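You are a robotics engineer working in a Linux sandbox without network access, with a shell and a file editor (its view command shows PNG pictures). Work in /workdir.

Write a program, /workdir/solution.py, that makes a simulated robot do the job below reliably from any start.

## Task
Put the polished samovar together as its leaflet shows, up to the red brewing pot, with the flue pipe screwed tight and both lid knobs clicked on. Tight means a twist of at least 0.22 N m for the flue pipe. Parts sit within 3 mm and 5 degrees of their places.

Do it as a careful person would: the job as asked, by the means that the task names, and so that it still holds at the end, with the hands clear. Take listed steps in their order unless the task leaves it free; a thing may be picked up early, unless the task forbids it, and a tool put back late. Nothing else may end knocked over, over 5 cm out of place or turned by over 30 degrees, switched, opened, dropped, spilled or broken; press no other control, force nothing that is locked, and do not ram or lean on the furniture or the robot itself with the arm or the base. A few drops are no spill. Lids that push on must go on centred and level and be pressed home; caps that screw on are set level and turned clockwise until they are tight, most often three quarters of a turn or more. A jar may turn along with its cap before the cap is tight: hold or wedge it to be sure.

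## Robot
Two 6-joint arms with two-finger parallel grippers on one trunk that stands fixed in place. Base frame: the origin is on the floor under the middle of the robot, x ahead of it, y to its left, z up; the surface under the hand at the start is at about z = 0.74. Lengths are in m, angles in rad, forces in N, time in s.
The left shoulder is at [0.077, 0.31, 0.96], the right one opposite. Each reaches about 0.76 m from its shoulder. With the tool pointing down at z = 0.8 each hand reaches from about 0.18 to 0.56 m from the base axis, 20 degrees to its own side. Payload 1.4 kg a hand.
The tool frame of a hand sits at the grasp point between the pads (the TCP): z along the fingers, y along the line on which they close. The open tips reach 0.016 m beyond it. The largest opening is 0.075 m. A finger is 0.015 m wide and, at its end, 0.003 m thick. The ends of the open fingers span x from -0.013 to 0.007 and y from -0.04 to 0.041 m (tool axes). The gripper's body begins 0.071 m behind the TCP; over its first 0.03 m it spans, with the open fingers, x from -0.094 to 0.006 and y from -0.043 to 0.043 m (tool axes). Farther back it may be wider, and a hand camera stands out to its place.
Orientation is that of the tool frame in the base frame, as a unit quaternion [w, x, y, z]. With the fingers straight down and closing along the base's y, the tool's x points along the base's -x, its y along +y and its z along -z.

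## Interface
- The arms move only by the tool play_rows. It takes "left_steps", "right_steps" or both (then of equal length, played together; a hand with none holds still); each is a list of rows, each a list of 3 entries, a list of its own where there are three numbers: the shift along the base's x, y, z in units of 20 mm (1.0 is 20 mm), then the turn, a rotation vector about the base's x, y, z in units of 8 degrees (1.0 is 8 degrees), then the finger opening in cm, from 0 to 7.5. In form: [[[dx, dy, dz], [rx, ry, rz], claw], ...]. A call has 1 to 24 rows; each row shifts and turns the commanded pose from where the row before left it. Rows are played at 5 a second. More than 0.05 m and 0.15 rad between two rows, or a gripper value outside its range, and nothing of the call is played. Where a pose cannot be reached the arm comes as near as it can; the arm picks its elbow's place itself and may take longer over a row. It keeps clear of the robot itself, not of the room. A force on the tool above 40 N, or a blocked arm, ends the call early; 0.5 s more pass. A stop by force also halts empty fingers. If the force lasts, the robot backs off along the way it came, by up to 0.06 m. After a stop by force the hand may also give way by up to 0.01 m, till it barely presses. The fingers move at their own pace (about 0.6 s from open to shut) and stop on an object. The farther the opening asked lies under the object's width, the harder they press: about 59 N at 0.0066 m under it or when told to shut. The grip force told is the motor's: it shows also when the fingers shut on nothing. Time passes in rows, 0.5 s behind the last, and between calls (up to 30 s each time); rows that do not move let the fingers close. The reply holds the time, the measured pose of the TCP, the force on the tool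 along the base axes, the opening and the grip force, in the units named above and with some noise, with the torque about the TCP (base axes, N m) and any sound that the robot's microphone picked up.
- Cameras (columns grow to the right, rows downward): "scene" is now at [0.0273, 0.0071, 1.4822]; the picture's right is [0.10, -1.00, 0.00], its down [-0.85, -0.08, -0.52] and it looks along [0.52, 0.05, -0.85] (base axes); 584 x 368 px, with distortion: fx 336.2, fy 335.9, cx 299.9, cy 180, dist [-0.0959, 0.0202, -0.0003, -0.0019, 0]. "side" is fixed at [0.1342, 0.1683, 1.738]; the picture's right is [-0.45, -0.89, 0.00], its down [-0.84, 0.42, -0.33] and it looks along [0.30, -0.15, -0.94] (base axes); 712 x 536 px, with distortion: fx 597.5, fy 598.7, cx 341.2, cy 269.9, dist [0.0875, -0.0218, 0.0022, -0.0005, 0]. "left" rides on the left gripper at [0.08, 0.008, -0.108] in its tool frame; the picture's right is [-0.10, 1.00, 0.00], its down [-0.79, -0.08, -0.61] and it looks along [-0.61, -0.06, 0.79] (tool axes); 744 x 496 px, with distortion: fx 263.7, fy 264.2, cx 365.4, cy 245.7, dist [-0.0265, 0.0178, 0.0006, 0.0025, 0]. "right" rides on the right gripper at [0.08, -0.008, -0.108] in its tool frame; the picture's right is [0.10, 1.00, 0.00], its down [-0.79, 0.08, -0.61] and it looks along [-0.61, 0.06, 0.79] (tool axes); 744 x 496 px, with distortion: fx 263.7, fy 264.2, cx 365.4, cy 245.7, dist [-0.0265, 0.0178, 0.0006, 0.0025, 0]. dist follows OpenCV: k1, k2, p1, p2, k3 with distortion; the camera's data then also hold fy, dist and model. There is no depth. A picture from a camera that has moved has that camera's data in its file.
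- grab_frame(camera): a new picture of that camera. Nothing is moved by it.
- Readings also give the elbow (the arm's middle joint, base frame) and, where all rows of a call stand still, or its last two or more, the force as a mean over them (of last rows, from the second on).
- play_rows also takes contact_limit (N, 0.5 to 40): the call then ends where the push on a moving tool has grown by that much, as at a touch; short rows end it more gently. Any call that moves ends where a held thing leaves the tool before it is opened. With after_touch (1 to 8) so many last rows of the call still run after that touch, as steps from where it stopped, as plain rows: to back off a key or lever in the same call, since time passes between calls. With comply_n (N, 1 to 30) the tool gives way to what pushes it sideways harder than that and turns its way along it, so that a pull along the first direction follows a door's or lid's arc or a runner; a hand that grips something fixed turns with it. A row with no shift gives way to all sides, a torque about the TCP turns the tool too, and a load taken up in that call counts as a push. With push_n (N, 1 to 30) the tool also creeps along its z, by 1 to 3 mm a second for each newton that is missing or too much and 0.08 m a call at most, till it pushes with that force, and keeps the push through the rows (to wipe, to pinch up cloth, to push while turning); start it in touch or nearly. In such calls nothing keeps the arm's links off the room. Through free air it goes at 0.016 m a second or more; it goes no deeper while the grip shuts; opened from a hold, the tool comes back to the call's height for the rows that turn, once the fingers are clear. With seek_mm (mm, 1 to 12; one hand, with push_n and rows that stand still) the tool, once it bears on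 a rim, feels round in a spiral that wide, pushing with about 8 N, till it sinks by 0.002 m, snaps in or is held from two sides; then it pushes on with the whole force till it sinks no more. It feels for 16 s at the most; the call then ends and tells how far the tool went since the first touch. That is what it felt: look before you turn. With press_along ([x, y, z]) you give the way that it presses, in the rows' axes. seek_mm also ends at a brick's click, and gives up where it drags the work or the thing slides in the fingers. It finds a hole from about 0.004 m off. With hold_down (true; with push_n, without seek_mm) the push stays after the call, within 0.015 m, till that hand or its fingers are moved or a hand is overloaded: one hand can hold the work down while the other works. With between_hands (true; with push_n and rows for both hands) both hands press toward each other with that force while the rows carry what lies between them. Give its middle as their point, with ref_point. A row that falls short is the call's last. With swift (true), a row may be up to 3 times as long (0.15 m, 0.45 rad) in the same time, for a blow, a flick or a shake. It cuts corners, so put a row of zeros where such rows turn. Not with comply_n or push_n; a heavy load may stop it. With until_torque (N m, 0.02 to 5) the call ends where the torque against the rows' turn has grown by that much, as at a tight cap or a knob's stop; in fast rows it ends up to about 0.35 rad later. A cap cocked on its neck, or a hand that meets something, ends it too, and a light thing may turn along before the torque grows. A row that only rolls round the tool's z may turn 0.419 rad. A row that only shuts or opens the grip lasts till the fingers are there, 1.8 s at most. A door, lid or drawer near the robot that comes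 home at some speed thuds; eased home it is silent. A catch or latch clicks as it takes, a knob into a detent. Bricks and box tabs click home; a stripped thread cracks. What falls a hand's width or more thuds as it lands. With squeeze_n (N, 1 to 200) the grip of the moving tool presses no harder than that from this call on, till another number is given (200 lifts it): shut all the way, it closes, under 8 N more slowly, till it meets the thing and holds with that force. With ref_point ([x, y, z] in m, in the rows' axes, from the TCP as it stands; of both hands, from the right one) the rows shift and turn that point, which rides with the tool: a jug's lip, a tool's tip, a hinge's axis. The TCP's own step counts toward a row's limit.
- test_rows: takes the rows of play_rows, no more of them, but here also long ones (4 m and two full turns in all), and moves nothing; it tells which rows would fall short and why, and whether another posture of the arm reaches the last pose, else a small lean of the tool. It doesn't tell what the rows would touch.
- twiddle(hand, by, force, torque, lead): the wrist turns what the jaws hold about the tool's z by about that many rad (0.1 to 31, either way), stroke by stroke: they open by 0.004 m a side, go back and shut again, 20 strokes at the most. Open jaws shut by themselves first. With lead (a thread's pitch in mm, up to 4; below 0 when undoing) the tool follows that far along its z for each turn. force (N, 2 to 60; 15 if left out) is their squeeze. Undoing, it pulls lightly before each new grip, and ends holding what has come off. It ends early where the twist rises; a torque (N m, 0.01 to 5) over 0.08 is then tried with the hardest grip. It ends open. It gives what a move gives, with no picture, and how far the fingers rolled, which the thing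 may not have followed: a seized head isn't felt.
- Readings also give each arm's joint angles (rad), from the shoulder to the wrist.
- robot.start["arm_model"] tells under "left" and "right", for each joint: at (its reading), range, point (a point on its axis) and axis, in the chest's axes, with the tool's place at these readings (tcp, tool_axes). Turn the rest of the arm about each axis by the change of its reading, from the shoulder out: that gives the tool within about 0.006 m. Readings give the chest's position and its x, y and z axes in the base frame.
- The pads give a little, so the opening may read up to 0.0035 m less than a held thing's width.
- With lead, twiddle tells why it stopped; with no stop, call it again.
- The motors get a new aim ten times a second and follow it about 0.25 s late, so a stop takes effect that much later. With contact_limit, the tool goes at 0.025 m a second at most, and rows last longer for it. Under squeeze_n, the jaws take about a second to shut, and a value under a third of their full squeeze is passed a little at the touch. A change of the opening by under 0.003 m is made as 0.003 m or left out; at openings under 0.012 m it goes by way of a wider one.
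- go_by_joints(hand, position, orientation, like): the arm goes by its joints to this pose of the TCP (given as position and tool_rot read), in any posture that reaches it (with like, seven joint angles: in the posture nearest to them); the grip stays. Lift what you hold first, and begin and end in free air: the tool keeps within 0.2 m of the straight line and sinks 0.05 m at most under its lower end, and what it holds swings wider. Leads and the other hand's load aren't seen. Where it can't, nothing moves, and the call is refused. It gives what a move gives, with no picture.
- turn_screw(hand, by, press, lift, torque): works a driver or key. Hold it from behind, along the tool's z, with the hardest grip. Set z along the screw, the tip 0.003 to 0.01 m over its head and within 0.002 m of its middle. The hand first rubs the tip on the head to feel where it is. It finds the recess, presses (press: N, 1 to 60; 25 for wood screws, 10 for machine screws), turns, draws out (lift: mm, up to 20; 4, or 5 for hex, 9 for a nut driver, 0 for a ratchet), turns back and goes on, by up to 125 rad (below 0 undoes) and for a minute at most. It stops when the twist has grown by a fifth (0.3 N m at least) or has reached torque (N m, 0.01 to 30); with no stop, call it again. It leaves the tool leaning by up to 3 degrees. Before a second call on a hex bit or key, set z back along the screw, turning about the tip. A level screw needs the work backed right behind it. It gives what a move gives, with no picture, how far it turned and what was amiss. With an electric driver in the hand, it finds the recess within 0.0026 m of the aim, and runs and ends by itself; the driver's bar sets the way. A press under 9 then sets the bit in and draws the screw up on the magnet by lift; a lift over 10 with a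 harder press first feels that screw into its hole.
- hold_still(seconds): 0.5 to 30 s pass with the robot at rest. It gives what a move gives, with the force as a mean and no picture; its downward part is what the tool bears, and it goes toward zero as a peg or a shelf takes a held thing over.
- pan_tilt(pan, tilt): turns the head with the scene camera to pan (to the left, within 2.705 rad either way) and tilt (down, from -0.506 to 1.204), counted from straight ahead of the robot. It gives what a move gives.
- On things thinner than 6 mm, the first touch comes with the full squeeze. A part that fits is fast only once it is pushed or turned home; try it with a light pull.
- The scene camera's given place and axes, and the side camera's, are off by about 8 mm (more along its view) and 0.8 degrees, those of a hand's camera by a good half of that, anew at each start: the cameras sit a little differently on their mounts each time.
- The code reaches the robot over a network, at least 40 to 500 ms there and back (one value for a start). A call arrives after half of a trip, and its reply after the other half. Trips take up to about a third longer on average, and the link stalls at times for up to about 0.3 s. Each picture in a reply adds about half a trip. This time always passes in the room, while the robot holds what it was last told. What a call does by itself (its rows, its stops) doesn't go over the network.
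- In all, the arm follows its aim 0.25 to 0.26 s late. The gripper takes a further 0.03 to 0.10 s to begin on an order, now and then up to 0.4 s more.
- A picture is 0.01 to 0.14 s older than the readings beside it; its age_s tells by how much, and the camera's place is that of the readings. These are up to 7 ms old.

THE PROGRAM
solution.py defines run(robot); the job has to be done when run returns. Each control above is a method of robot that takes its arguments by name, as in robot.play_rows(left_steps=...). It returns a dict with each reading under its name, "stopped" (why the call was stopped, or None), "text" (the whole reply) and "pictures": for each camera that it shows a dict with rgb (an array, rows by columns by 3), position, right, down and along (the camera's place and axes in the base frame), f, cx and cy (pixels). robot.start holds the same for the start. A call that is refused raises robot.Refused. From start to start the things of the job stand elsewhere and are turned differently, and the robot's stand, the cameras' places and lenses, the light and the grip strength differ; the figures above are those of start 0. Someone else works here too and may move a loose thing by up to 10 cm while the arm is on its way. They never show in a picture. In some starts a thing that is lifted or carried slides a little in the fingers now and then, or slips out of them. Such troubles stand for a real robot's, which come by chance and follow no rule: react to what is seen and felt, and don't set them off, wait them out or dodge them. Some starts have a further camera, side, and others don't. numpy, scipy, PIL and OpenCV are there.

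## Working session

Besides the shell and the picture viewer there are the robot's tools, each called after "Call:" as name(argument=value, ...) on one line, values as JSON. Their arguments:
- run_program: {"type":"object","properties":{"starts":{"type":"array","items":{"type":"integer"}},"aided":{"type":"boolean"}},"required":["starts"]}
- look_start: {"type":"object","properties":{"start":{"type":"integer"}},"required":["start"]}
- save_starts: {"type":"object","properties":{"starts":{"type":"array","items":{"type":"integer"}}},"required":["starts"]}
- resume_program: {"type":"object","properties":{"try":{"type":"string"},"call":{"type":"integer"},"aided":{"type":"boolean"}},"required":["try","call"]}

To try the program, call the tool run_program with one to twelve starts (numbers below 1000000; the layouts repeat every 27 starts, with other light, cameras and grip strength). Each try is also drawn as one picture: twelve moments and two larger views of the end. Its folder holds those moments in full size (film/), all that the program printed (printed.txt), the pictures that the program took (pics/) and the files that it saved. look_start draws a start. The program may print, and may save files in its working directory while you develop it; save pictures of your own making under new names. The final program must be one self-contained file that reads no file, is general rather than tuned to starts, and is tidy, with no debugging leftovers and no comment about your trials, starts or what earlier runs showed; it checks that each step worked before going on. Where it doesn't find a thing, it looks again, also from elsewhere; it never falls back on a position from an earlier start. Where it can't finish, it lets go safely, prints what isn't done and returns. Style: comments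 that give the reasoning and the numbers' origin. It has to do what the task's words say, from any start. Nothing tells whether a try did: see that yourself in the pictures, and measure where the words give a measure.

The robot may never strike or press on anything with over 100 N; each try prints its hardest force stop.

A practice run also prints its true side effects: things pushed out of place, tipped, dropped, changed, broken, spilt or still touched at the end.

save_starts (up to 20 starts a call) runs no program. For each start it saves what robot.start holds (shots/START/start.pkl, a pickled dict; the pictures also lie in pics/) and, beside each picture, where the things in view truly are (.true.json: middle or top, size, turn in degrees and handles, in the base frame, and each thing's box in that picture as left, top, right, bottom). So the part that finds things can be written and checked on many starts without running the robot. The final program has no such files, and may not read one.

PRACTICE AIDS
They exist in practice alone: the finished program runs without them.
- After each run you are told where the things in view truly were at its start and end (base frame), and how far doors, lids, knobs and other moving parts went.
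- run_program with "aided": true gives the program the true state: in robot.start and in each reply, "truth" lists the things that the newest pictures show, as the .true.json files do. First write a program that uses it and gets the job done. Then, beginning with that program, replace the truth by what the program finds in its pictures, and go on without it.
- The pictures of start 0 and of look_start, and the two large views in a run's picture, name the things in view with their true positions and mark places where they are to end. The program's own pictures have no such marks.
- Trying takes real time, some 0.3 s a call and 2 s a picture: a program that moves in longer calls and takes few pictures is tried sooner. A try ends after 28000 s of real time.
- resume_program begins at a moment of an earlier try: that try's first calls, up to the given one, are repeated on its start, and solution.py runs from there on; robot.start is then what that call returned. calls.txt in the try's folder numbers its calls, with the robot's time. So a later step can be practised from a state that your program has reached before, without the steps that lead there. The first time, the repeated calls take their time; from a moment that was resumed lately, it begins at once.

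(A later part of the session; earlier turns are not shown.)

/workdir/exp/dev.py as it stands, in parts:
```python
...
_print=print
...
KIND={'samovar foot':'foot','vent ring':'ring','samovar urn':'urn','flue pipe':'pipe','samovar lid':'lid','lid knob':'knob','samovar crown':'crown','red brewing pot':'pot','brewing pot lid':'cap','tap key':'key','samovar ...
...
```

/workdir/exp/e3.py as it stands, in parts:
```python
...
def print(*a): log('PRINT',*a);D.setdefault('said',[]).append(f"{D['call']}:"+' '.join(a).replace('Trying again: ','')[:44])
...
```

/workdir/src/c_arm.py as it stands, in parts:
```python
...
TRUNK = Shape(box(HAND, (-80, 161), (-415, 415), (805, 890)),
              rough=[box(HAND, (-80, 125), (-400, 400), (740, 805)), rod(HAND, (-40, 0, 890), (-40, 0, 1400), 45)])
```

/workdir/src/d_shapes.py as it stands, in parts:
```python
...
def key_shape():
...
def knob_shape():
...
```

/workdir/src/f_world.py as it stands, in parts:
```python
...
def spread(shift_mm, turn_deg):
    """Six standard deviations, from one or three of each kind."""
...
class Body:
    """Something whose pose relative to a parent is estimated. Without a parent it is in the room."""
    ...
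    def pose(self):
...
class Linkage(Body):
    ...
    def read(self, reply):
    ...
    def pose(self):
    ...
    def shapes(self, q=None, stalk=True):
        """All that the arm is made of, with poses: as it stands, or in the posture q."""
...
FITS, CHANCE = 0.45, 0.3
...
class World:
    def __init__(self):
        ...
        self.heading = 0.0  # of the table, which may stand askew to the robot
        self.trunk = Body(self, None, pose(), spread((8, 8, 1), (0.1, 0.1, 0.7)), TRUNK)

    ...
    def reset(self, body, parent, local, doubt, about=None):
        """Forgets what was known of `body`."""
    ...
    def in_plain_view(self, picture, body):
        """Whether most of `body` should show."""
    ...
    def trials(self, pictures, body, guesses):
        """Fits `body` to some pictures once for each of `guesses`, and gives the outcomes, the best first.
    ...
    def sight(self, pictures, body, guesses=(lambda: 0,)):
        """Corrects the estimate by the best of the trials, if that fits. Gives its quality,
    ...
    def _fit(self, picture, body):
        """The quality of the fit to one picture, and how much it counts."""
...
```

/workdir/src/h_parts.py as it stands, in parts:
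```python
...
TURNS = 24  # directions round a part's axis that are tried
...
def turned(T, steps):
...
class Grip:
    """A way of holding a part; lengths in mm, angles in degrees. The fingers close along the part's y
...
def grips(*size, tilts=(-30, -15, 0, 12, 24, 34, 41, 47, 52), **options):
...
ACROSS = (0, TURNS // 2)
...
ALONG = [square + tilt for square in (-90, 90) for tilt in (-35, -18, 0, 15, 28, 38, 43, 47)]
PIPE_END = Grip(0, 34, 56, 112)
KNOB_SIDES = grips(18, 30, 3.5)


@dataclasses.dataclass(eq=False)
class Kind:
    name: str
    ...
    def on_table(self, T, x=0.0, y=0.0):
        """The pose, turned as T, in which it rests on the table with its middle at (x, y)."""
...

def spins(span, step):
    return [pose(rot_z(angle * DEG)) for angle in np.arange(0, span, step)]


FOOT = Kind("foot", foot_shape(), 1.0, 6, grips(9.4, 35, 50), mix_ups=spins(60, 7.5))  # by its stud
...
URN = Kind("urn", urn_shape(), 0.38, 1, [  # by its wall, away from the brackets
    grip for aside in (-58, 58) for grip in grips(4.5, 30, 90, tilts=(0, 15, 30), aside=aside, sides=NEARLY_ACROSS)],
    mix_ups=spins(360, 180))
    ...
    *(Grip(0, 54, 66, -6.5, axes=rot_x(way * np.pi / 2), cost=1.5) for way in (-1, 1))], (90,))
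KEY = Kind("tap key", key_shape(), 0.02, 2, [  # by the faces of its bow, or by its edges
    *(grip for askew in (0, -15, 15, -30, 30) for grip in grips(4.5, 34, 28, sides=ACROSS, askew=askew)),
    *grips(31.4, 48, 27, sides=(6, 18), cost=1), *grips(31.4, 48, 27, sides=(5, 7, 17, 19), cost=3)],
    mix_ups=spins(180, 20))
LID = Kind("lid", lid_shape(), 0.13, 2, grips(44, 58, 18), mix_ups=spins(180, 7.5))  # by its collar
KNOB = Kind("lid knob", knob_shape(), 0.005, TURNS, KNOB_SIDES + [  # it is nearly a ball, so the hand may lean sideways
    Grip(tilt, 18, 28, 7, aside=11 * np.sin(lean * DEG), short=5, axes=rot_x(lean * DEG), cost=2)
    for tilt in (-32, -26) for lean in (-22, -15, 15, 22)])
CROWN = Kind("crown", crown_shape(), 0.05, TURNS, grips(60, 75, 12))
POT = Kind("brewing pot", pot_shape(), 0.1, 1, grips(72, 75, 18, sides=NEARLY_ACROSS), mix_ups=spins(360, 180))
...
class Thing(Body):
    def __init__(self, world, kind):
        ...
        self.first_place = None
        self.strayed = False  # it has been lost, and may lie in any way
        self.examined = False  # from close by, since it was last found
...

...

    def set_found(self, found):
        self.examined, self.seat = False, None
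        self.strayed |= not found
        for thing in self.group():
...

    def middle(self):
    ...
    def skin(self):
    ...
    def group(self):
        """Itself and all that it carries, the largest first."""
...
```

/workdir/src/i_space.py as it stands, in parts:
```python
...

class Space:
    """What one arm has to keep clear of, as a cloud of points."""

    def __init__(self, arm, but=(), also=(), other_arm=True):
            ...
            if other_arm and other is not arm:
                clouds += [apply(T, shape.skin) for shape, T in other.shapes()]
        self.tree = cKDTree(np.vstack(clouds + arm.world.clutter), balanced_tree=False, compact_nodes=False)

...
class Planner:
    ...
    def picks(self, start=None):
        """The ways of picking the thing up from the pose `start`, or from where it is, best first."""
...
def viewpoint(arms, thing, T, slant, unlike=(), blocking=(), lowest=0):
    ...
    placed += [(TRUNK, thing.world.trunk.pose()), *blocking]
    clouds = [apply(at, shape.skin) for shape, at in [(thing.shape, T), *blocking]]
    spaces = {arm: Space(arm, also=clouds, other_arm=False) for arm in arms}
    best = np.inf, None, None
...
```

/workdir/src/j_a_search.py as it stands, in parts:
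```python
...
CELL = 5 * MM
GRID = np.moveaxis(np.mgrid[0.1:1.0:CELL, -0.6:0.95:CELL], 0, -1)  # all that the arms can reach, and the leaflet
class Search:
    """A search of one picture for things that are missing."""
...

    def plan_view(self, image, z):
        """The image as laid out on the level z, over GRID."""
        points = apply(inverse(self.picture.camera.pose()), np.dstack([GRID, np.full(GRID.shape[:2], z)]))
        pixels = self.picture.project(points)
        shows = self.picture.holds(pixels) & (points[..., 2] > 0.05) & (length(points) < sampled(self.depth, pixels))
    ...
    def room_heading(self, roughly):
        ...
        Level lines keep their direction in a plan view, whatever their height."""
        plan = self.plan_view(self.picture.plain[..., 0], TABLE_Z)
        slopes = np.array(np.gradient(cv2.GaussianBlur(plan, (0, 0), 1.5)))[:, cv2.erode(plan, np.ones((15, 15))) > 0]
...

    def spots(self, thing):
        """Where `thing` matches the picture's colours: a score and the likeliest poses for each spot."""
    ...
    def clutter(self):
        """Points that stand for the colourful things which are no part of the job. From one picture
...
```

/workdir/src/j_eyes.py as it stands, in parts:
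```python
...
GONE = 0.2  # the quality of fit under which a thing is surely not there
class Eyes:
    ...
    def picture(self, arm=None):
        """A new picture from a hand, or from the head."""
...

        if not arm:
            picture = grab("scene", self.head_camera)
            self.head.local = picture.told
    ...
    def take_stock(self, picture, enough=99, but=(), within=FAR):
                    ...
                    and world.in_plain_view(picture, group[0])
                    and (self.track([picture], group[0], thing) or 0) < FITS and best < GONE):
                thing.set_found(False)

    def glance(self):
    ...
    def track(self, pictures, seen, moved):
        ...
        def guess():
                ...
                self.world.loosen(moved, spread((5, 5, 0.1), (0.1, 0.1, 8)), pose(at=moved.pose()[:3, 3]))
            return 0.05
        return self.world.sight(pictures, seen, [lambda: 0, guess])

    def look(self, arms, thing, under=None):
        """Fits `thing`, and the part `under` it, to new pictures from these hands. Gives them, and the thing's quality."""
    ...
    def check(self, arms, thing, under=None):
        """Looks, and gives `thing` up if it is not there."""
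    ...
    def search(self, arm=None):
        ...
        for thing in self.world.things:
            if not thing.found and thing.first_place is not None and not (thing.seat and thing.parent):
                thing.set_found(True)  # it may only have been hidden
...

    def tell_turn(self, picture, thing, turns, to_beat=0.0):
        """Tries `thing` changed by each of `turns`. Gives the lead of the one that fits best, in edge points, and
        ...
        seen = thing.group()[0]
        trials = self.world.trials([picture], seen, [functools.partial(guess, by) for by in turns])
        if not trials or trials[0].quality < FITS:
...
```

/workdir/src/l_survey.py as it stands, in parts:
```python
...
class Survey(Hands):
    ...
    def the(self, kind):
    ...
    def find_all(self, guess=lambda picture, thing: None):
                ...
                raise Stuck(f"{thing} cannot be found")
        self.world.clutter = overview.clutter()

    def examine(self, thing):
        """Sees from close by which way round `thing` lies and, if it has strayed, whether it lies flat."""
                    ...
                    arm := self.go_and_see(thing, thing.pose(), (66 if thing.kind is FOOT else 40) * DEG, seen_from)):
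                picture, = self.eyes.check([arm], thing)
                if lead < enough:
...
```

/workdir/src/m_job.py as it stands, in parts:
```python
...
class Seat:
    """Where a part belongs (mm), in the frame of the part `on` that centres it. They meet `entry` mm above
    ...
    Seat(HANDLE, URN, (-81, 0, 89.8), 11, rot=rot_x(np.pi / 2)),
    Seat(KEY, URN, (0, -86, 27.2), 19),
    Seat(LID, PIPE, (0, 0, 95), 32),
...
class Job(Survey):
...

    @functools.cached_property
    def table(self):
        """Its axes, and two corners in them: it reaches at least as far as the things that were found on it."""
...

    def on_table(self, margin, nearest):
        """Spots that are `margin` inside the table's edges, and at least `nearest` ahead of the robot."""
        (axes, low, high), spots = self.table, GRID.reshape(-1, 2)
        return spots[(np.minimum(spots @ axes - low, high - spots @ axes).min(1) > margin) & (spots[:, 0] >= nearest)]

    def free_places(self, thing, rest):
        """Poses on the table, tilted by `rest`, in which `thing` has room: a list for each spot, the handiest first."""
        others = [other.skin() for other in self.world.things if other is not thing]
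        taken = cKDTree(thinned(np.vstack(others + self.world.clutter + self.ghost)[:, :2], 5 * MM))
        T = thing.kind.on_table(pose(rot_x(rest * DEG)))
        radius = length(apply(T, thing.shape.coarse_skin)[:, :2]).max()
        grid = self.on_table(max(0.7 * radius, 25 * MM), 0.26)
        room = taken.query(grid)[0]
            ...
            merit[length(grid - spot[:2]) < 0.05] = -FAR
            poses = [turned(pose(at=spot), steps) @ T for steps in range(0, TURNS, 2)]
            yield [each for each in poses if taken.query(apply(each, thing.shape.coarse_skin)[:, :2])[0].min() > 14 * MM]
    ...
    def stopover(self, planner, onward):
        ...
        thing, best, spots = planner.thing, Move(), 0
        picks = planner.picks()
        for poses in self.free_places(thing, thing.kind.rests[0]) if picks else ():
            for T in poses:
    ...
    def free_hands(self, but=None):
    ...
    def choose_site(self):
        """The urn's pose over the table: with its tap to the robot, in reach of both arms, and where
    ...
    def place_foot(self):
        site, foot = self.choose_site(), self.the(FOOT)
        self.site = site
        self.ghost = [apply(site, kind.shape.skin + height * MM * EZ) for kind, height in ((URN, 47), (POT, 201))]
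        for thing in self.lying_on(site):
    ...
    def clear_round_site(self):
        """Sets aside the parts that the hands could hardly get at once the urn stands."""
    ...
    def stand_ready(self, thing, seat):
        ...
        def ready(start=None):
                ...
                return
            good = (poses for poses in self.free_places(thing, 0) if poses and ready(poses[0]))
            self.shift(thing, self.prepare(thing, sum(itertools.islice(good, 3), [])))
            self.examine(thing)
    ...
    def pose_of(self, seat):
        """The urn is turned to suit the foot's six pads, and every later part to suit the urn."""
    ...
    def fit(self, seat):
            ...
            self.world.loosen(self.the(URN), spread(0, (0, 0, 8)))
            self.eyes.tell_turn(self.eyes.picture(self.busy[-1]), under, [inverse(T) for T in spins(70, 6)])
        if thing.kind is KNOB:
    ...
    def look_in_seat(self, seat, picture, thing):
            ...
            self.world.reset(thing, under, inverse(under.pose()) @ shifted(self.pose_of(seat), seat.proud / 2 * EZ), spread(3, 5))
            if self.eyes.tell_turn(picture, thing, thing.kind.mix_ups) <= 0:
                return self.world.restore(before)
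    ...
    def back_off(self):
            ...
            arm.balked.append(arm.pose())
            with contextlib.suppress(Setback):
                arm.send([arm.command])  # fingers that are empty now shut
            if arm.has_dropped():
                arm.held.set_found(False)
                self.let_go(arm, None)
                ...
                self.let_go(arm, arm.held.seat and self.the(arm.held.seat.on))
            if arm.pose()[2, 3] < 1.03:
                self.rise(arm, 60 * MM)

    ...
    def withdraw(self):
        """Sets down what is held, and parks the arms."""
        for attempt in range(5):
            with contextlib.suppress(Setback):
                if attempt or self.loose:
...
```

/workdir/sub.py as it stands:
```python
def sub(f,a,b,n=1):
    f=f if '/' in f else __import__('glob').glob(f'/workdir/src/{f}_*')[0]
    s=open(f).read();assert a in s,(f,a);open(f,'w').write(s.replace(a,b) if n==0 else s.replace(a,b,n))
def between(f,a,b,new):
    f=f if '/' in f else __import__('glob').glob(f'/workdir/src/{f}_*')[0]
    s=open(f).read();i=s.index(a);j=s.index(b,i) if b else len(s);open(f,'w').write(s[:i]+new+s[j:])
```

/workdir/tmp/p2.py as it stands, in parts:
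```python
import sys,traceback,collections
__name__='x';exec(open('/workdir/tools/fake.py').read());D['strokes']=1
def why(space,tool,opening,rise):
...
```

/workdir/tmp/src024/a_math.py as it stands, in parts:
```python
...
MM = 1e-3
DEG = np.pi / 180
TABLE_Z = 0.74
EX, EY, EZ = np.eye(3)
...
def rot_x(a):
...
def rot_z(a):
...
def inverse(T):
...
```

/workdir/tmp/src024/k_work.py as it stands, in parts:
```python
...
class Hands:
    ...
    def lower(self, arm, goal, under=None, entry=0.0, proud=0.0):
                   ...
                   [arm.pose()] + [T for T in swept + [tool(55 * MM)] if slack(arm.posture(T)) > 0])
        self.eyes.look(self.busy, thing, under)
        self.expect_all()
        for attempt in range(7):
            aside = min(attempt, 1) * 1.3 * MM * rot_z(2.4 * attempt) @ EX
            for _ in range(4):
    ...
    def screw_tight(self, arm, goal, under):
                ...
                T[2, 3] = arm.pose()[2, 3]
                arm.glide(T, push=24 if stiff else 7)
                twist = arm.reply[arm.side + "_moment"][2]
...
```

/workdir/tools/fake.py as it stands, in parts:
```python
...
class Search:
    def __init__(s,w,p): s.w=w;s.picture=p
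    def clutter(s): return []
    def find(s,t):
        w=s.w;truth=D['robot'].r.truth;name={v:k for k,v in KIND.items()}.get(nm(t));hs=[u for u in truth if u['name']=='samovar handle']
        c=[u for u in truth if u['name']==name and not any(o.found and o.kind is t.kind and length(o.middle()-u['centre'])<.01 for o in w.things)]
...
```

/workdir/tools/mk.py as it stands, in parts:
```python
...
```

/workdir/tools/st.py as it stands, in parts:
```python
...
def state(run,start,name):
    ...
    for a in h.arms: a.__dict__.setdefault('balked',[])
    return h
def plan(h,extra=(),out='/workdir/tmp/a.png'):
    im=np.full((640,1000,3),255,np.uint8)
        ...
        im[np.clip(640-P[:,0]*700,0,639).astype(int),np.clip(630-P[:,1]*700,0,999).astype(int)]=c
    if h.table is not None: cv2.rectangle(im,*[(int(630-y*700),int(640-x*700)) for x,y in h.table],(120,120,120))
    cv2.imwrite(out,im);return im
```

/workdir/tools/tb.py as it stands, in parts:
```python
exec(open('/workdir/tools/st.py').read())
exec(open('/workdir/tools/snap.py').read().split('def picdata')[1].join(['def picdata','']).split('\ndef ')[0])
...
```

```bash
cd /workdir && export OMP_NUM_THREADS=1 && cp -r src tmp/src025 && python - <<'E'
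from sub import *
S='/workdir/src/j_a_search.py';Y='/workdir/src/j_eyes.py'
# A
sub(S,'''    def plan_view(self, image, z):
        """The image as laid out on the level z, over GRID."""
        points = apply(inverse(self.picture.camera.pose()), np.dstack([GRID, np.full(GRID.shape[:2], z)]))
''','''    def plan_view(self, image, z=TABLE_Z, grid=GRID):
        """The image as laid out over `grid` on the level z; zero where that does not show."""
        points = apply(inverse(self.picture.camera.pose()), np.insert(grid, 2, z, axis=-1))
''')
sub(S,"self.plan_view(self.picture.plain[..., 0], TABLE_Z)","self.plan_view(self.picture.plain[..., 0])")
sub(S,'''    def spots(self, thing):''','''    def table_edges(self):
        """For each side of the table, the outward direction and how far it surely reaches that way: up to
        0.15 m beyond our things, if it shows so far and keeps its colour."""
        middles = np.array([thing.middle()[:2] for thing in self.world.things])
        for quarter in range(4):
            out, along = rot_z(self.world.heading + quarter * np.pi / 2)[:2, :2].T
            reach = max(middles @ out) + np.arange(0, 0.17, CELL)
            lines = reach[:, None, None] * out + np.linspace(min(middles @ along), max(middles @ along), 80)[:, None] * along
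            looks = np.dstack([self.plan_view(image, grid=lines) for image in cv2.split(self.picture.looks)]) * [1, 2.5, 2.5]
            for edge, inner, outer in zip(reach, looks, looks[3:]):
                # An edge makes a step of 0.3 to 1; shadows and things make 0.15 at most.
                shows = inner.any(1) & outer.any(1)
                if shows.sum() < 15 or length(np.median((outer - inner)[shows], 0)) > 0.2:
                    break
            yield out, edge

    def spots(self, thing):''')
sub('f','''        self.trunk = Body(''','''        self.table_edges = []
        self.trunk = Body(''')
sub('l','''        self.world.clutter = overview.clutter()
''','''        self.world.clutter = overview.clutter()
        self.world.table_edges = self.world.table_edges or list(overview.table_edges())
''')
between('m','''    @functools.cached_property
    def table(self):''','''    def free_places(''','''    def on_table(self, margin, nearest):
        """Spots that are `margin` inside the table's edges, and at least `nearest` ahead of the robot."""
        return GRID[np.all([GRID @ out < edge - margin for out, edge in self.world.table_edges], 0) & (GRID[..., 0] >= nearest)]

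''')
sub('m','self.on_table(max(0.7 * radius, 25 * MM), 0.26)','self.on_table(0.7 * radius + 15 * MM, 0.26)')
sub('/workdir/tools/fake.py',"    def clutter(s): return []\n","    def clutter(s): return []\n    def table_edges(s): return [(o,max(t.middle()[:2]@o for t in s.w.things)+e) for o,e in zip(np.array([[1,0],[0,1],[-1,0],[0,-1]]),(.1,.15,.02,.04))]\n")
sub('/workdir/tools/st.py',"    if h.table is not None: cv2.rectangle(im,*[(int(630-y*700),int(640-x*700)) for x,y in h.table],(120,120,120))\n","    for o,e in getattr(h.world,'table_edges',[]): cv2.line(im,*[(int(630-y*700),int(640-x*700)) for x,y in (o*e+s*np.array([-o[1],o[0]]) for s in(-1,1))],(120,120,120))\n")
E
python tools/mk.py exp/dev.py exp/e3.py; python - <<'E'
exec(open('/workdir/tools/tb.py').read())
ims=[]
for s,h,p in scenes():
    E=list(Search(h.world,p).table_edges());M=np.array([t.middle()[:2] for t in h.world.things])
    so=np.vstack([t.skin() for t in h.world.things]);so=so[so[:,2]<TABLE_Z+.018,:2]
    print(s,[f'{e:.3f}(+{(e-max(M@o))*1e3:.0f},{(e-max(so@o))*1e3:.0f})' for o,e in E])
    im=(np.clip(p.plain[...,0],0,1)*255).astype(np.uint8);im=cv2.cvtColor(im,cv2.COLOR_GRAY2BGR)
    C=[np.linalg.solve([E[i][0],E[(i+1)%4][0]],[E[i][1],E[(i+1)%4][1]]) for i in range(4)]
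    P=np.vstack([np.linspace(C[i],C[(i+1)%4],200) for i in range(4)]);px=p.project(apply(inverse(p.camera.pose()),np.insert(P,2,TABLE_Z,axis=1)))
    cv2.polylines(im,[px.round().astype(np.int32)],True,(0,0,255),2)
    ims.append(cv2.resize(im[40:,60:540],(300,205),interpolation=cv2.INTER_AREA))
cv2.imwrite('/workdir/tmp/a.png',np.vstack([np.hstack(ims[i:i+6]) for i in range(0,24,6)]))
E
```

```text
Traceback (most recent call last):
  File "<stdin>", line 4, in <module>
  File "/workdir/solution.py", line 1582, in __init__
    self.explain(world.placed(picture.camera))
                 ~~~~~~~~~~~~^^^^^^^^^^^^^^^^
  File "/workdir/solution.py", line 941, in placed
    bodies = [first, self.trunk] + [thing for thing in self.things if thing.found]
                     ^^^^^^^^^^
AttributeError: 'World' object has no attribute 'trunk'
```

View /workdir/tmp/a.png

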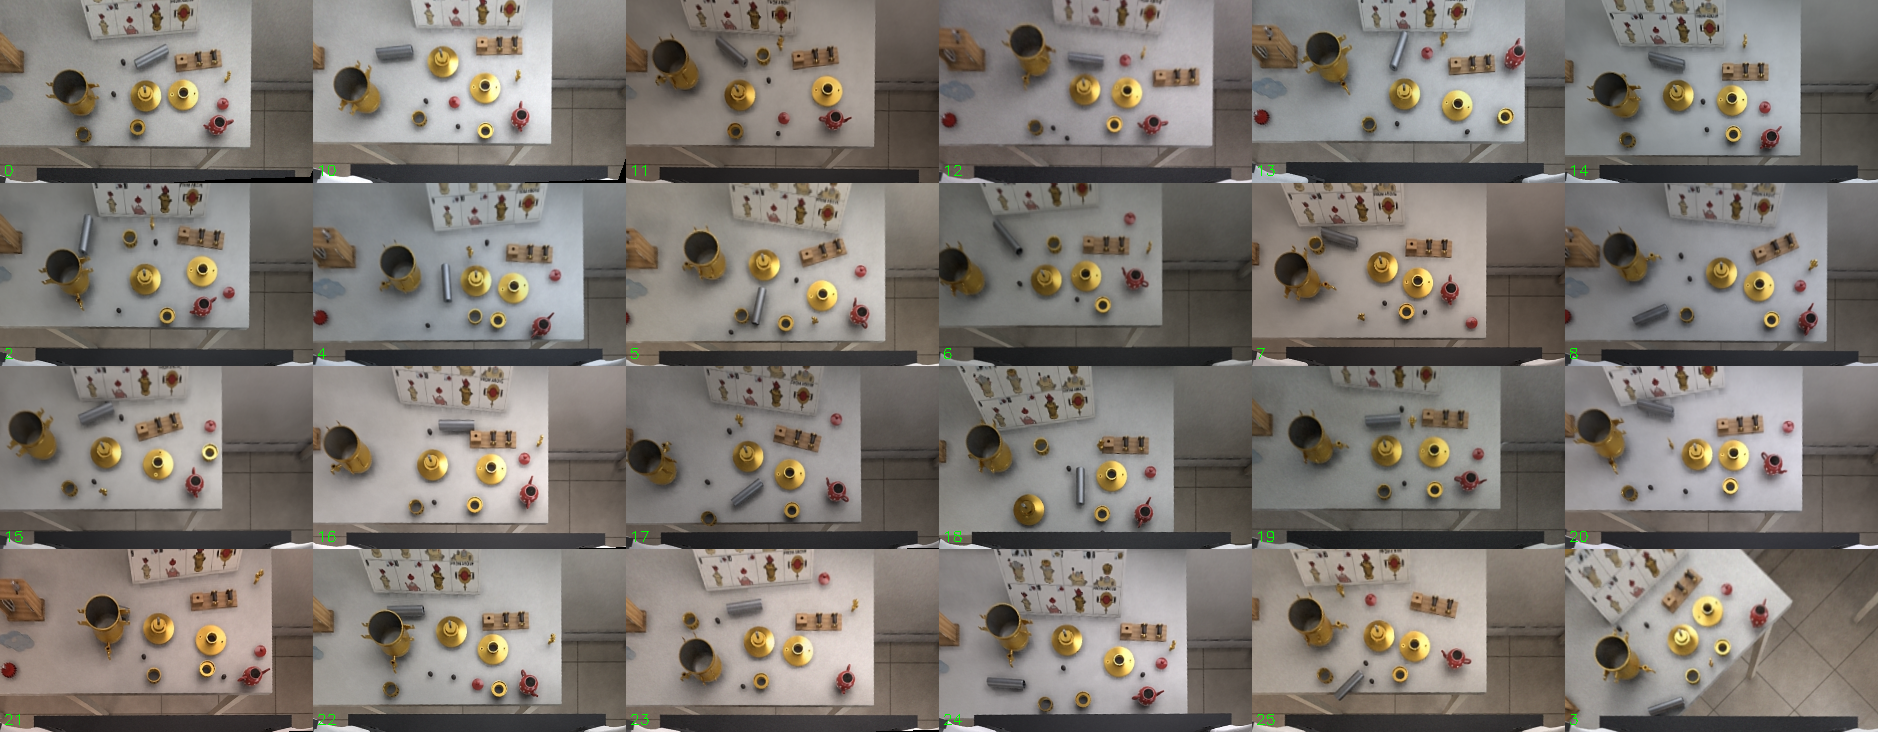

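```bash
cd /workdir && export OMP_NUM_THREADS=1 && python - <<'E'
from sub import *
sub('/workdir/tools/st.py',"    return h\n","    w=h.world;w.__dict__.setdefault('heading',0.);w.__dict__.setdefault('table_edges',[])\n    if 'trunk' not in w.__dict__: w.trunk=Body(w,None,pose(),spread((8,8,1),(.1,.1,.7)),TRUNK)\n    return h\n")
E
cat > tools/edges.py <<'E'
exec(open('/workdir/tools/tb.py').read())
ims=[]
for s,h,p in scenes():
    E=list(Search(h.world,p).table_edges());M=np.array([t.middle()[:2] for t in h.world.things])
    so=np.vstack([t.skin() for t in h.world.things]);so=so[so[:,2]<TABLE_Z+.018,:2]
    print(s,*[f'{e:.2f}(+{(e-max(M@o))*1e3:.0f},{(e-max(so@o))*1e3:.0f})' for o,e in E])
    im=(np.clip(p.plain[...,0],0,1)*255).astype(np.uint8);im=cv2.cvtColor(im,cv2.COLOR_GRAY2BGR)
    C=[np.linalg.solve([E[i][0],E[(i+1)%4][0]],[E[i][1],E[(i+1)%4][1]]) for i in range(4)]
    P=np.vstack([np.linspace(C[i],C[(i+1)%4],200) for i in range(4)]);px=p.project(apply(inverse(p.camera.pose()),np.insert(P,2,TABLE_Z,axis=1)))
    cv2.polylines(im,[px.round().astype(np.int32)],True,(0,0,255),2)
    ims.append(cv2.resize(im[40:,60:540],(300,205),interpolation=cv2.INTER_AREA))
cv2.imwrite('/workdir/tmp/a.png',np.vstack([np.hstack(ims[i:i+6]) for i in range(0,24,6)]))
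E
python tools/edges.py
```

```text
0 0.84(+65,108) 0.47(+150,98) -0.28(+30,3) 0.34(+90,35)
10 0.96(+150,207) 0.58(+150,44) -0.29(+25,-1) 0.29(+120,36)
11 0.94(+150,196) 0.56(+150,42) -0.28(+30,12) 0.32(+150,55)
12 0.95(+150,184) 0.41(+150,103) -0.29(+10,1) 0.43(+70,-23)
13 0.95(+150,208) 0.46(+150,98) -0.30(+20,11) 0.43(+45,14)
14 0.89(+150,206) 0.55(+150,99) -0.25(+40,9) 0.28(+115,47)
2 0.93(+140,197) 0.49(+150,99) -0.29(+25,-1) 0.33(+70,17)
4 0.83(+85,124) 0.42(+150,48) -0.24(+30,-1) 0.42(+105,45)
5 0.84(+95,122) 0.45(+150,38) -0.23(+20,11) 0.37(+90,67)
6 0.96(+150,194) 0.66(+150,38) -0.29(+60,34) 0.23(+45,40)
7 0.90(+150,206) 0.57(+150,99) -0.25(+45,22) 0.27(+45,22)
8 0.91(+150,189) 0.52(+150,99) -0.24(+55,23) 0.38(+55,35)
15 0.94(+150,203) 0.62(+150,64) -0.29(+45,37) 0.22(+35,12)
16 0.90(+150,189) 0.61(+150,52) -0.24(+45,18) 0.28(+30,25)
17 0.90(+150,179) 0.64(+150,99) -0.24(+0,-27) 0.28(+85,61)
18 0.84(+150,182) 0.55(+150,37) -0.18(+0,-9) 0.28(+85,62)
19 0.97(+150,188) 0.52(+150,99) -0.29(+50,23) 0.33(+80,57)
20 0.95(+150,172) 0.60(+150,99) -0.29(+50,23) 0.29(+45,22)
21 0.94(+135,169) 0.35(+150,89) -0.29(+40,9) 0.43(+40,17)
22 0.89(+150,204) 0.48(+150,81) -0.24(+40,14) 0.33(+40,35)
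23 0.92(+150,172) 0.54(+150,119) -0.24(+60,38) 0.33(+75,70)
24 0.81(+150,201) 0.52(+150,81) -0.20(+25,-2) 0.33(+55,50)
25 0.93(+150,203) 0.52(+150,89) -0.29(+10,-49) 0.28(+120,89)
3 0.78(+0,53) 0.16(+150,82) -0.28(+35,4) 0.63(+145,114)
```

View /workdir/tmp/a.png

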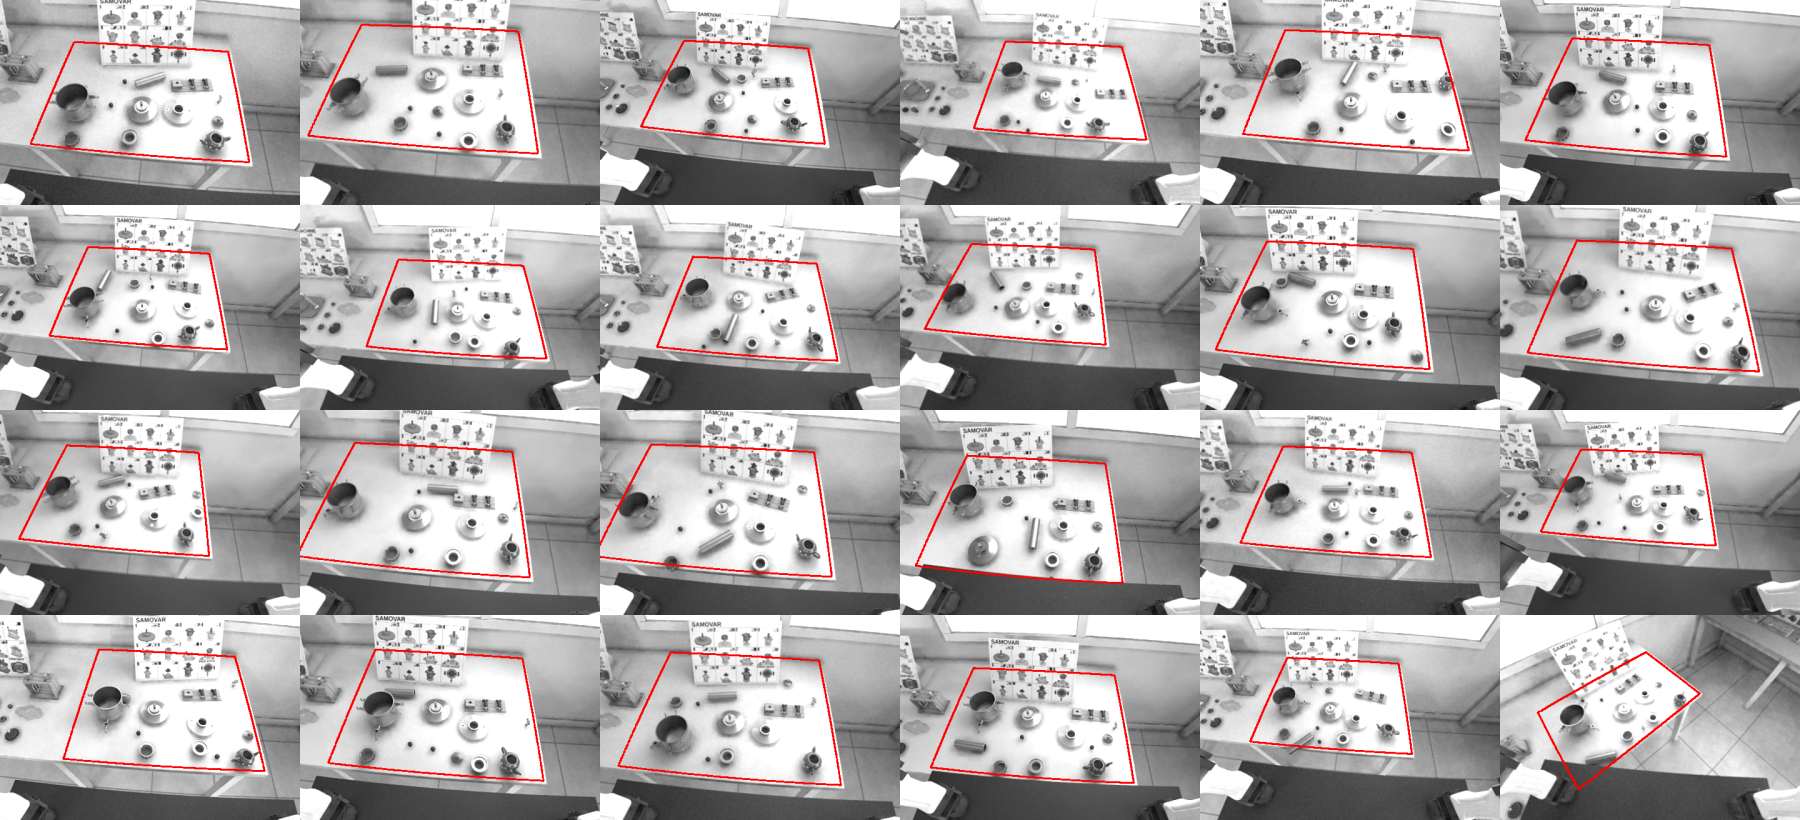

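```bash
cd /workdir && export OMP_NUM_THREADS=1 && grep -n "tell_turn\|set_found" src/*.py exp/dev.py exp/e3.py tools/*.py | cut -c1-170 && grep -n "def thinned" -A6 src/*.py && grep -n "coarse_skin" src/b_solid.py && python - <<'E'
from sub import *
S='/workdir/src/j_a_search.py';Y='/workdir/src/j_eyes.py'
# B
sub('h','''        self.strayed = False  # it has''','''        self.maybe_hidden = False  # it is missing, but may still be where it was
        self.strayed = False  # it has''')
sub('h','''    def set_found(self, found):
        self.examined, self.seat = False, None
''','''    def set_found(self, found, maybe_hidden=False):
        self.examined, self.seat, self.maybe_hidden = False, None, maybe_hidden
''')
sub(Y,'''best < GONE):
                thing.set_found(False)''','''best < GONE):
                thing.set_found(False, maybe_hidden=True)''')
sub(Y,'''            thing.set_found(False)
            raise''','''            thing.set_found(False, maybe_hidden=isinstance(thing.parent, Thing))
            raise''')
between(Y,'''            if not thing.found and thing.first_place is not None and''','''        if not arm:
            self.world.sight([picture], self.world.trunk)''','''            if thing.maybe_hidden:
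                thing.set_found(True)
                if not (self.world.in_plain_view(picture, largest := thing.group()[0])
                        and (self.world.sight([picture], largest) or 0) > FITS):
                    thing.set_found(False, maybe_hidden=True)
''')
# C
sub('m','''        site, foot = self.choose_site(), self.the(FOOT)
        self.site = site
''','''        foot, self.ghost = self.the(FOOT), []
        self.free_hands(but=foot)
        self.site = site = self.choose_site()
''')
sub('m','''        """Sets down what is held, and parks the arms."""
''','''        """Sets down what is held, and parks the arms."""
        self.ghost = []
''')
# D
sub('k','arm.glide(T, push=24 if stiff else 7)','arm.glide(T, push=15 + 2 * strained if stiff else 7)')
sub('h','''def spins(span, step):
    return [pose(rot_z(angle * DEG)) for angle in np.arange(0, span, step)]''','''def spins(span, step, first=0):
    return [pose(rot_z(angle * DEG)) for angle in first + np.arange(0, span, step)]''')
sub(Y,'def tell_turn(self, picture, thing','def tell_turn(self, pictures, thing')
sub(Y,'trials = self.world.trials([picture], seen,','trials = self.world.trials(pictures, seen,')
sub('l','picture, = self.eyes.check([arm], thing)','pictures = self.eyes.check([arm], thing)')
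sub('l','tell_turn(picture, thing','tell_turn(pictures, thing')
sub('m','tell_turn(picture, thing','tell_turn([picture], thing')
sub('m','self.eyes.tell_turn(self.eyes.picture(self.busy[-1]), under, [inverse(T) for T in spins(70, 6)])','self.eyes.tell_turn([self.eyes.picture(each) for each in self.busy], under, spins(115, 6, first=-66))')
sub('k','''                self.eyes.look(self.busy, thing, under)
            if miss()[2] < proud + (2.5 if under else 8) * MM:
                return
''','''                pictures, _ = self.eyes.look(self.busy, thing, under)
                if attempt == 1 and under and under.kind in (URN, LID):  # they may have been turned unnoticed
                    self.eyes.tell_turn(pictures, under, spins(85, 6, first=-42), to_beat=2.5)
            if miss()[2] < proud + (2.5 if under else 8) * MM:
                return
''')
# E
sub(Y,'''            return 0.05
''','''            return 0.12 if isinstance(moved.parent, Thing) else 0.05  # by so much it has to fit better
''')
# F
sub('i','''                clouds += [apply(T, shape.skin) for shape, T in other.shapes()]
''','''                clouds += swollen(other.shapes(), 20 * MM)  # the robot stops well before its arms meet
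''')
sub('i','''class Space:''','''def swollen(placed, by):
    """Clouds of points round the placed shapes, `by` m farther out."""
    return [apply(T, shape.coarse_skin) + by * way for shape, T in placed for way in np.vstack([np.eye(3), -np.eye(3)])]


class Space:''')
sub('i','''    clouds = [apply(at, shape.skin) for shape, at in [(thing.shape, T), *blocking]]
''','''    clouds = [apply(T, thing.shape.skin), *swollen(blocking, 10 * MM)]
''')
sub('m','''            if arm.pose()[2, 3] < 1.03:
''','''            with contextlib.suppress(Setback):
                self.park(self.other(arm))
            if arm.pose()[2, 3] < 1.03:
''')
E
sed -n 1,200p src/d_shapes.py | grep -n "def key_shape" -A8; grep -n "def knob_shape" -A5 src/d_shapes.py; grep -n "def cap_shape" -A5 src/d_shapes.py
```

```text
src/h_parts.py:124:    def set_found(self, found):
src/j_a_search.py:144:            thing.set_found(True)
src/j_eyes.py:62:                thing.set_found(False)
src/j_eyes.py:95:            thing.set_found(False)
src/j_eyes.py:104:                thing.set_found(True)  # it may only have been hidden
src/j_eyes.py:105:                thing.set_found(self.world.in_plain_view(picture, largest := thing.group()[0])
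src/j_eyes.py:115:    def tell_turn(self, picture, thing, turns, to_beat=0.0):
src/l_survey.py:71:                    lead = max(lead, self.eyes.tell_turn(picture, thing, turns, lead))
src/m_job.py:255:            self.eyes.tell_turn(self.eyes.picture(self.busy[-1]), under, [inverse(T) for T in spins(70, 6)])
src/m_job.py:273:            if self.eyes.tell_turn(picture, thing, thing.kind.mix_ups) <= 0:
src/m_job.py:275:            thing.set_found(True)
src/m_job.py:285:                arm.held.set_found(False)
exp/dev.py:62:hook(Eyes,'tell_turn',lambda l,e,p,t,*a:FITLOG.append(f"| TURN {nm(t)} lead {l:.1f} yaw {bearing(t.pose()[:,2*(t.kind is PIPE)])/DEG:.0f}"))
tools/fake.py:26:Eyes.picture=picture;Eyes.tell_turn=lambda *a:9
tools/fake.py:39:        w.reset(t,None,T,spread(1,1));t.set_found(True)
src/b_solid.py:193:def thinned(points, cell):
src/b_solid.py-194-    return points[np.unique(np.floor(points / cell + 0.25).astype(int), axis=0, return_index=True)[1]]
src/b_solid.py-195-
src/b_solid.py-196-
src/b_solid.py-197-def passing(eye, rays, centre, radius):
src/b_solid.py-198-    """Indices of the (unit) rays that meet a sphere."""
src/b_solid.py-199-    gap = np.square(centre - eye).sum() - radius ** 2
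166:    def coarse_skin(self):
51:def key_shape():
52-    stem = [(0, 0), (3.8, 0), (4.8, 1), (4.8, 19), (8.5, 19), (8.5, 20.7), (4, 23.2), (0, 23.2)]
53-    loop = [(2.3, -2.4), (7.2, -2.4), (7.2, 2.4), (2.3, 2.4)]
54-    return Shape(box(BRASS, (-4.1, 4.1), (-2.4, 2.4), (22, 43)), Lathe(BRASS, stem),
55-                 *(Lathe(BRASS, loop, (x, 0, z), EY) for x, z in ((-8.4, 36.9), (8.4, 36.9), (0, 47.8))))
56-
57-
58-def lid_shape():
59-    plate = [(18.4, 9.3), (49, 4), (49, 0), (53, 0), (53, 6), (60, 6), (60, 8.3), (40, 11.6), (22, 16), (22, 26), (18.4, 26)]
64:def knob_shape():
65-    return Shape(Lathe(BLACK, [(0, 0), (6.4, 0), (8.6, 7), (8.9, 13), (8.2, 16.5), (4.5, 18.8), (0, 19)]))
66-
67-
68-def crown_shape():
69-    return Shape(Lathe(BRASS, [(18.3, 0), (22.9, 0), (22.9, 16.5), (29.4, 19.2), (30, 29), (28.3, 29), (27, 22), (17.7, 22)]))
80:def cap_shape():
81-    return Shape(Lathe(RED, [(0, 0), (16.5, 0), (16.5, 7), (23, 7), (23, 8.4), (13, 13), (4.8, 14.7), (6.3, 18),
82-                             (7.3, 22), (7.5, 26), (4.4, 28.5), (0, 29)]))
83-
84-
85-def holder_shape():
```

```bash
cd /workdir && export OMP_NUM_THREADS=1 && for d in runs/*; do case $d in runs/023*) continue;; esac; [ -f $d/log.txt ] && grep -H "PRINT" $d/log.txt | grep -i "slipped\|left the\|leaves\|lost\|out of" | head -2 | cut -c6-150; done; cat tmp/x.py | head -30
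```

```text
015_start1/log.txt:[585 786s] PRINT trying again: stopped in row 5 (right hand): the held thing left the tool; the commanded pose is now the meas
015_start10/log.txt:[190 272s] PRINT trying again: stopped in row 6 (left hand): the held thing left the tool; the commanded pose is now the meas
015_start13/log.txt:[426 569s] PRINT trying again: stopped in row 2 (right hand): the held thing left the tool; the commanded pose is now the mea
015_start8/log.txt:[54 90s] PRINT trying again: stopped in row 6 (left hand): the held thing left the tool; the commanded pose is now the measure
017_start10/log.txt:[525 632s] PRINT Trying again: stopped in row 7 (left hand): the held thing left the tool; the commanded pose is now the meas
021_start10/log.txt:[206 344s] PRINT Trying again: stopped in row 14 (left hand): the held thing left the tool; the commanded pose is now the mea
021_start10/log.txt:[274 465s] PRINT Trying again: stopped in row 24 (left hand): the held thing left the tool; the commanded pose is now the mea
025_start18/log.txt:[628 958s] PRINT Trying again: stopped in row 7 (left hand): the held thing left the tool; the commanded pose is now the meas
025_start20/log.txt:[663 927s] PRINT Trying again: stopped in row 8 (left hand): the held thing left the tool; the commanded pose is now the meas
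025_start23/log.txt:[212 338s] PRINT Trying again: stopped in row 8 (left hand): the held thing left the tool; the commanded pose is now the meas
RESUME='/workdir/runs/017_start4/state_7lid.pkl'
def rd(r,s):
    w,x,y,z=r[s+'_tool_rot'];return pose(Rotation.from_quat([x,y,z,w]).as_matrix(),r[s+'_position'])
def stop(e,*a,**k):
    log(D['last']['text'],list(D['last']))
    for arm in e.world.arms:
        for q in (OVERLOOK,OVERLOOK+[.2,.3,-.6,0,.3,1],OVERLOOK+[.5,0,0,-.5,0,-1],PARKED):
            arm.follow([arm.mirrored(q)],.035);r=arm.reply;s=arm.side
            for k in range(2):
                g=e.robot.grab_frame(camera=s);M=inverse(rd(r,s))@Picture(g['pictures'][s]).told
                log(s,r[s+'_position'],g.get(s+'_position'),M[:3,3]*1e3,arm.mount[:3,3]*1e3,(rd(r,s)-arm.sent)[:3,3]*1e3);r=e.robot.hold_still(seconds=.5)
    raise Stuck('x')
hook(Eyes,'take_stock',before=stop)
Job.withdraw=lambda s:0
```

```bash
cd /workdir && export OMP_NUM_THREADS=1 && python - <<'E'
from sub import *
sub('h','''KNOB_SIDES = grips(18, 30, 3.5)
''','''KNOB_SIDES = grips(18, 30, 3.5)
KEY_BOW = [  # by its faces, or by its edges
    *(grip for askew in (0, -15, 15, -30, 30) for grip in grips(4.5, 34, 28, sides=ACROSS, askew=askew)),
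    *grips(31.4, 48, 27, sides=(6, 18), cost=1), *grips(31.4, 48, 27, sides=(5, 7, 17, 19), cost=3)]
''')
between('h','KEY = Kind(','LID = Kind(','''KEY = Kind("tap key", key_shape(), 0.02, 2, KEY_BOW + grips(31.4, 44, 36.9, past=3, tilts=ALONG, sides=(6, 18), cost=2),
           (0, 100), spins(180, 20))
''')
between('h','KNOB = Kind(','CROWN = Kind(','''KNOB = Kind("lid knob", knob_shape(), 0.005, TURNS, KNOB_SIDES + grips(18, 30, 13, past=6, tilts=ALONG, cost=2) + [
    Grip(tilt, 18, 28, 7, aside=11 * np.sin(lean * DEG), short=5, axes=rot_x(lean * DEG), cost=2)
    for tilt in (-32, -26) for lean in (-22, -15, 15, 22)], (0, 88, 180))  # it is nearly a ball, so the hand may lean sideways
''')
sub('m','Seat(KEY, URN, (0, -86, 27.2), 19),','Seat(KEY, URN, (0, -86, 27.2), 19, grips=KEY_BOW),')
sub('m','''    def free_places(self, thing, rest):
        """Poses on the table, tilted by `rest`, in which `thing` has room: a list for each spot, the handiest first."""''','''    def free_places(self, thing, rests):
        """Poses on the table, tilted by `rests`, in which `thing` has room: a list for each spot, the handiest first."""''')
sub('m','''        T = thing.kind.on_table(pose(rot_x(rest * DEG)))
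        radius = length(apply(T, thing.shape.coarse_skin)[:, :2]).max()
''','''        lies = [thing.kind.on_table(pose(rot_x(rest * DEG))) for rest in rests]
        radius = max(length(apply(T, thing.shape.coarse_skin)[:, :2]).max() for T in lies)
''')
sub('m','poses = [turned(pose(at=spot), steps) @ T for steps in range(0, TURNS, 2)]','poses = [turned(pose(at=spot), steps) @ T for T in lies for steps in range(0, TURNS, 2)]')
sub('m','''        picks = planner.picks()
        for poses in self.free_places(thing, thing.kind.rests[0]) if picks else ():''','''        picks, rests = planner.picks(), thing.kind.rests
        as_usual = abs(angle_between(thing.pose()[:3, 2], EZ) - rests[0] * DEG) < 20 * DEG and thing.parent not in self.arms
        for poses in self.free_places(thing, rests[:2 - as_usual]) if picks else ():''')
sub('m','''            good = (poses for poses in self.free_places(thing, 0) if poses and ready(poses[0]))
''','''            good = filter(None, (list(filter(ready, poses)) for poses in self.free_places(thing, [0])))
''')
E
cat > tools/fall.py <<'E'
"""python tools/fall.py KIND tilt "starts": dry run of one step with that kind lying"""
import sys;A=sys.argv;__name__='x';exec(open('/workdir/tools/fake.py').read())
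K=eval(A[1]);_fit=Job.fit
def fit(h,seat):
    if seat.kind is K and not D.get('fell'):
        D['fell']=1;D['moves']=[];D['t0']=time.process_time()
        t=min((t for t in h.loose if t.kind is K),key=lambda t:length(t.middle()-h.pose_of(seat)[:3,3]));yaw=np.random.uniform(0,360)
        h.world.reset(t,None,K.on_table(pose(rot_z(yaw*DEG)@rot_x(float(A[2])*DEG)),*t.middle()[:2]),spread(1,1));D['moves'].append('%.2f,%.2f yaw %.0f'%(*t.middle()[:2],yaw))
    elif not D.get('fell'):
        t=min((t for t in h.loose if t.kind is seat.kind),key=lambda t:length(t.middle()-h.pose_of(seat)[:3,3]))
        if seat.kind is URN: h.clear_round_site()
        u=h.the(seat.on);h.world.reset(t,u,inverse(u.pose())@h.pose_of(seat),spread(1,1));t.seat=seat;h.loose.remove(t);return
    _fit(h,seat);D['moves'].append('DONE %.0fs'%(time.process_time()-D['t0']));raise SystemExit
Job.fit=fit
for n in eval(A[3]):
    D['fell']=0;np.random.seed(n)
    try: dry(n)
    except SystemExit: _print(n,*D['moves'],D['said'],flush=True)
E
python tools/mk.py exp/dev.py exp/e3.py; (timeout 550 python tools/fall.py KNOB 88 "range(0,27,2)" > tmp/f1.txt 2>&1 &) ; timeout 550 python tools/fall.py KEY 100 "range(0,27,2)" | cut -c1-250; cut -c1-250 tmp/f1.txt
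```

```text
0 cpu 30 sim 153 0.53,-0.24 yaw 198 ['Giving up: too many setbacks. Not fitted: th', 'no hand can take the tap key to its place']
2 cpu 16 sim 159 0.67,0.05 yaw 157 ['Giving up: too many setbacks. Not fitted: th', 'no hand can get at the tap key']
4 cpu 28 sim 161 0.55,0.01 yaw 348 ['Giving up: too many setbacks. Not fitted: th', 'no hand can take the tap key to its place']
6 cpu 33 sim 227 0.56,-0.18 yaw 321 ['Giving up: too many setbacks. Not fitted: th', 'no hand can take the tap key to its place']
8 cpu 36 sim 112 0.51,-0.32 yaw 314 ['Giving up: too many setbacks. Not fitted: th', 'no hand can take the tap key to its place']
10 cpu 143 sim 274 0.52,-0.15 yaw 278 ['Giving up: too many setbacks. Not fitted: th', 'no hand can take the tap key to its place']
12 cpu 27 sim 159 0.62,-0.15 yaw 55 ['Giving up: too many setbacks. Not fitted: th', 'no hand can take the tap key to its place']
14 cpu 23 sim 273 0.66,-0.06 yaw 185 ['Giving up: too many setbacks. Not fitted: th', 'no hand can get at the tap key']
16 cpu 160 sim 193 0.53,-0.25 yaw 80 ['Giving up: too many setbacks. Not fitted: th', 'no hand can take the tap key to its place']
18 cpu 39 sim 310 0.51,0.00 yaw 234 ['Giving up: too many setbacks. Not fitted: th', 'no hand can get at the tap key']
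0 cpu 259 sim 153 0.48,0.21 yaw 198 ['Giving up: too many setbacks. Not fitted: th', 'no hand can take the lid knob to its place']
2 cpu 257 sim 159 0.34,0.18 yaw 157 ['Giving up: too many setbacks. Not fitted: th', 'no hand can take the lid knob to its place']
```

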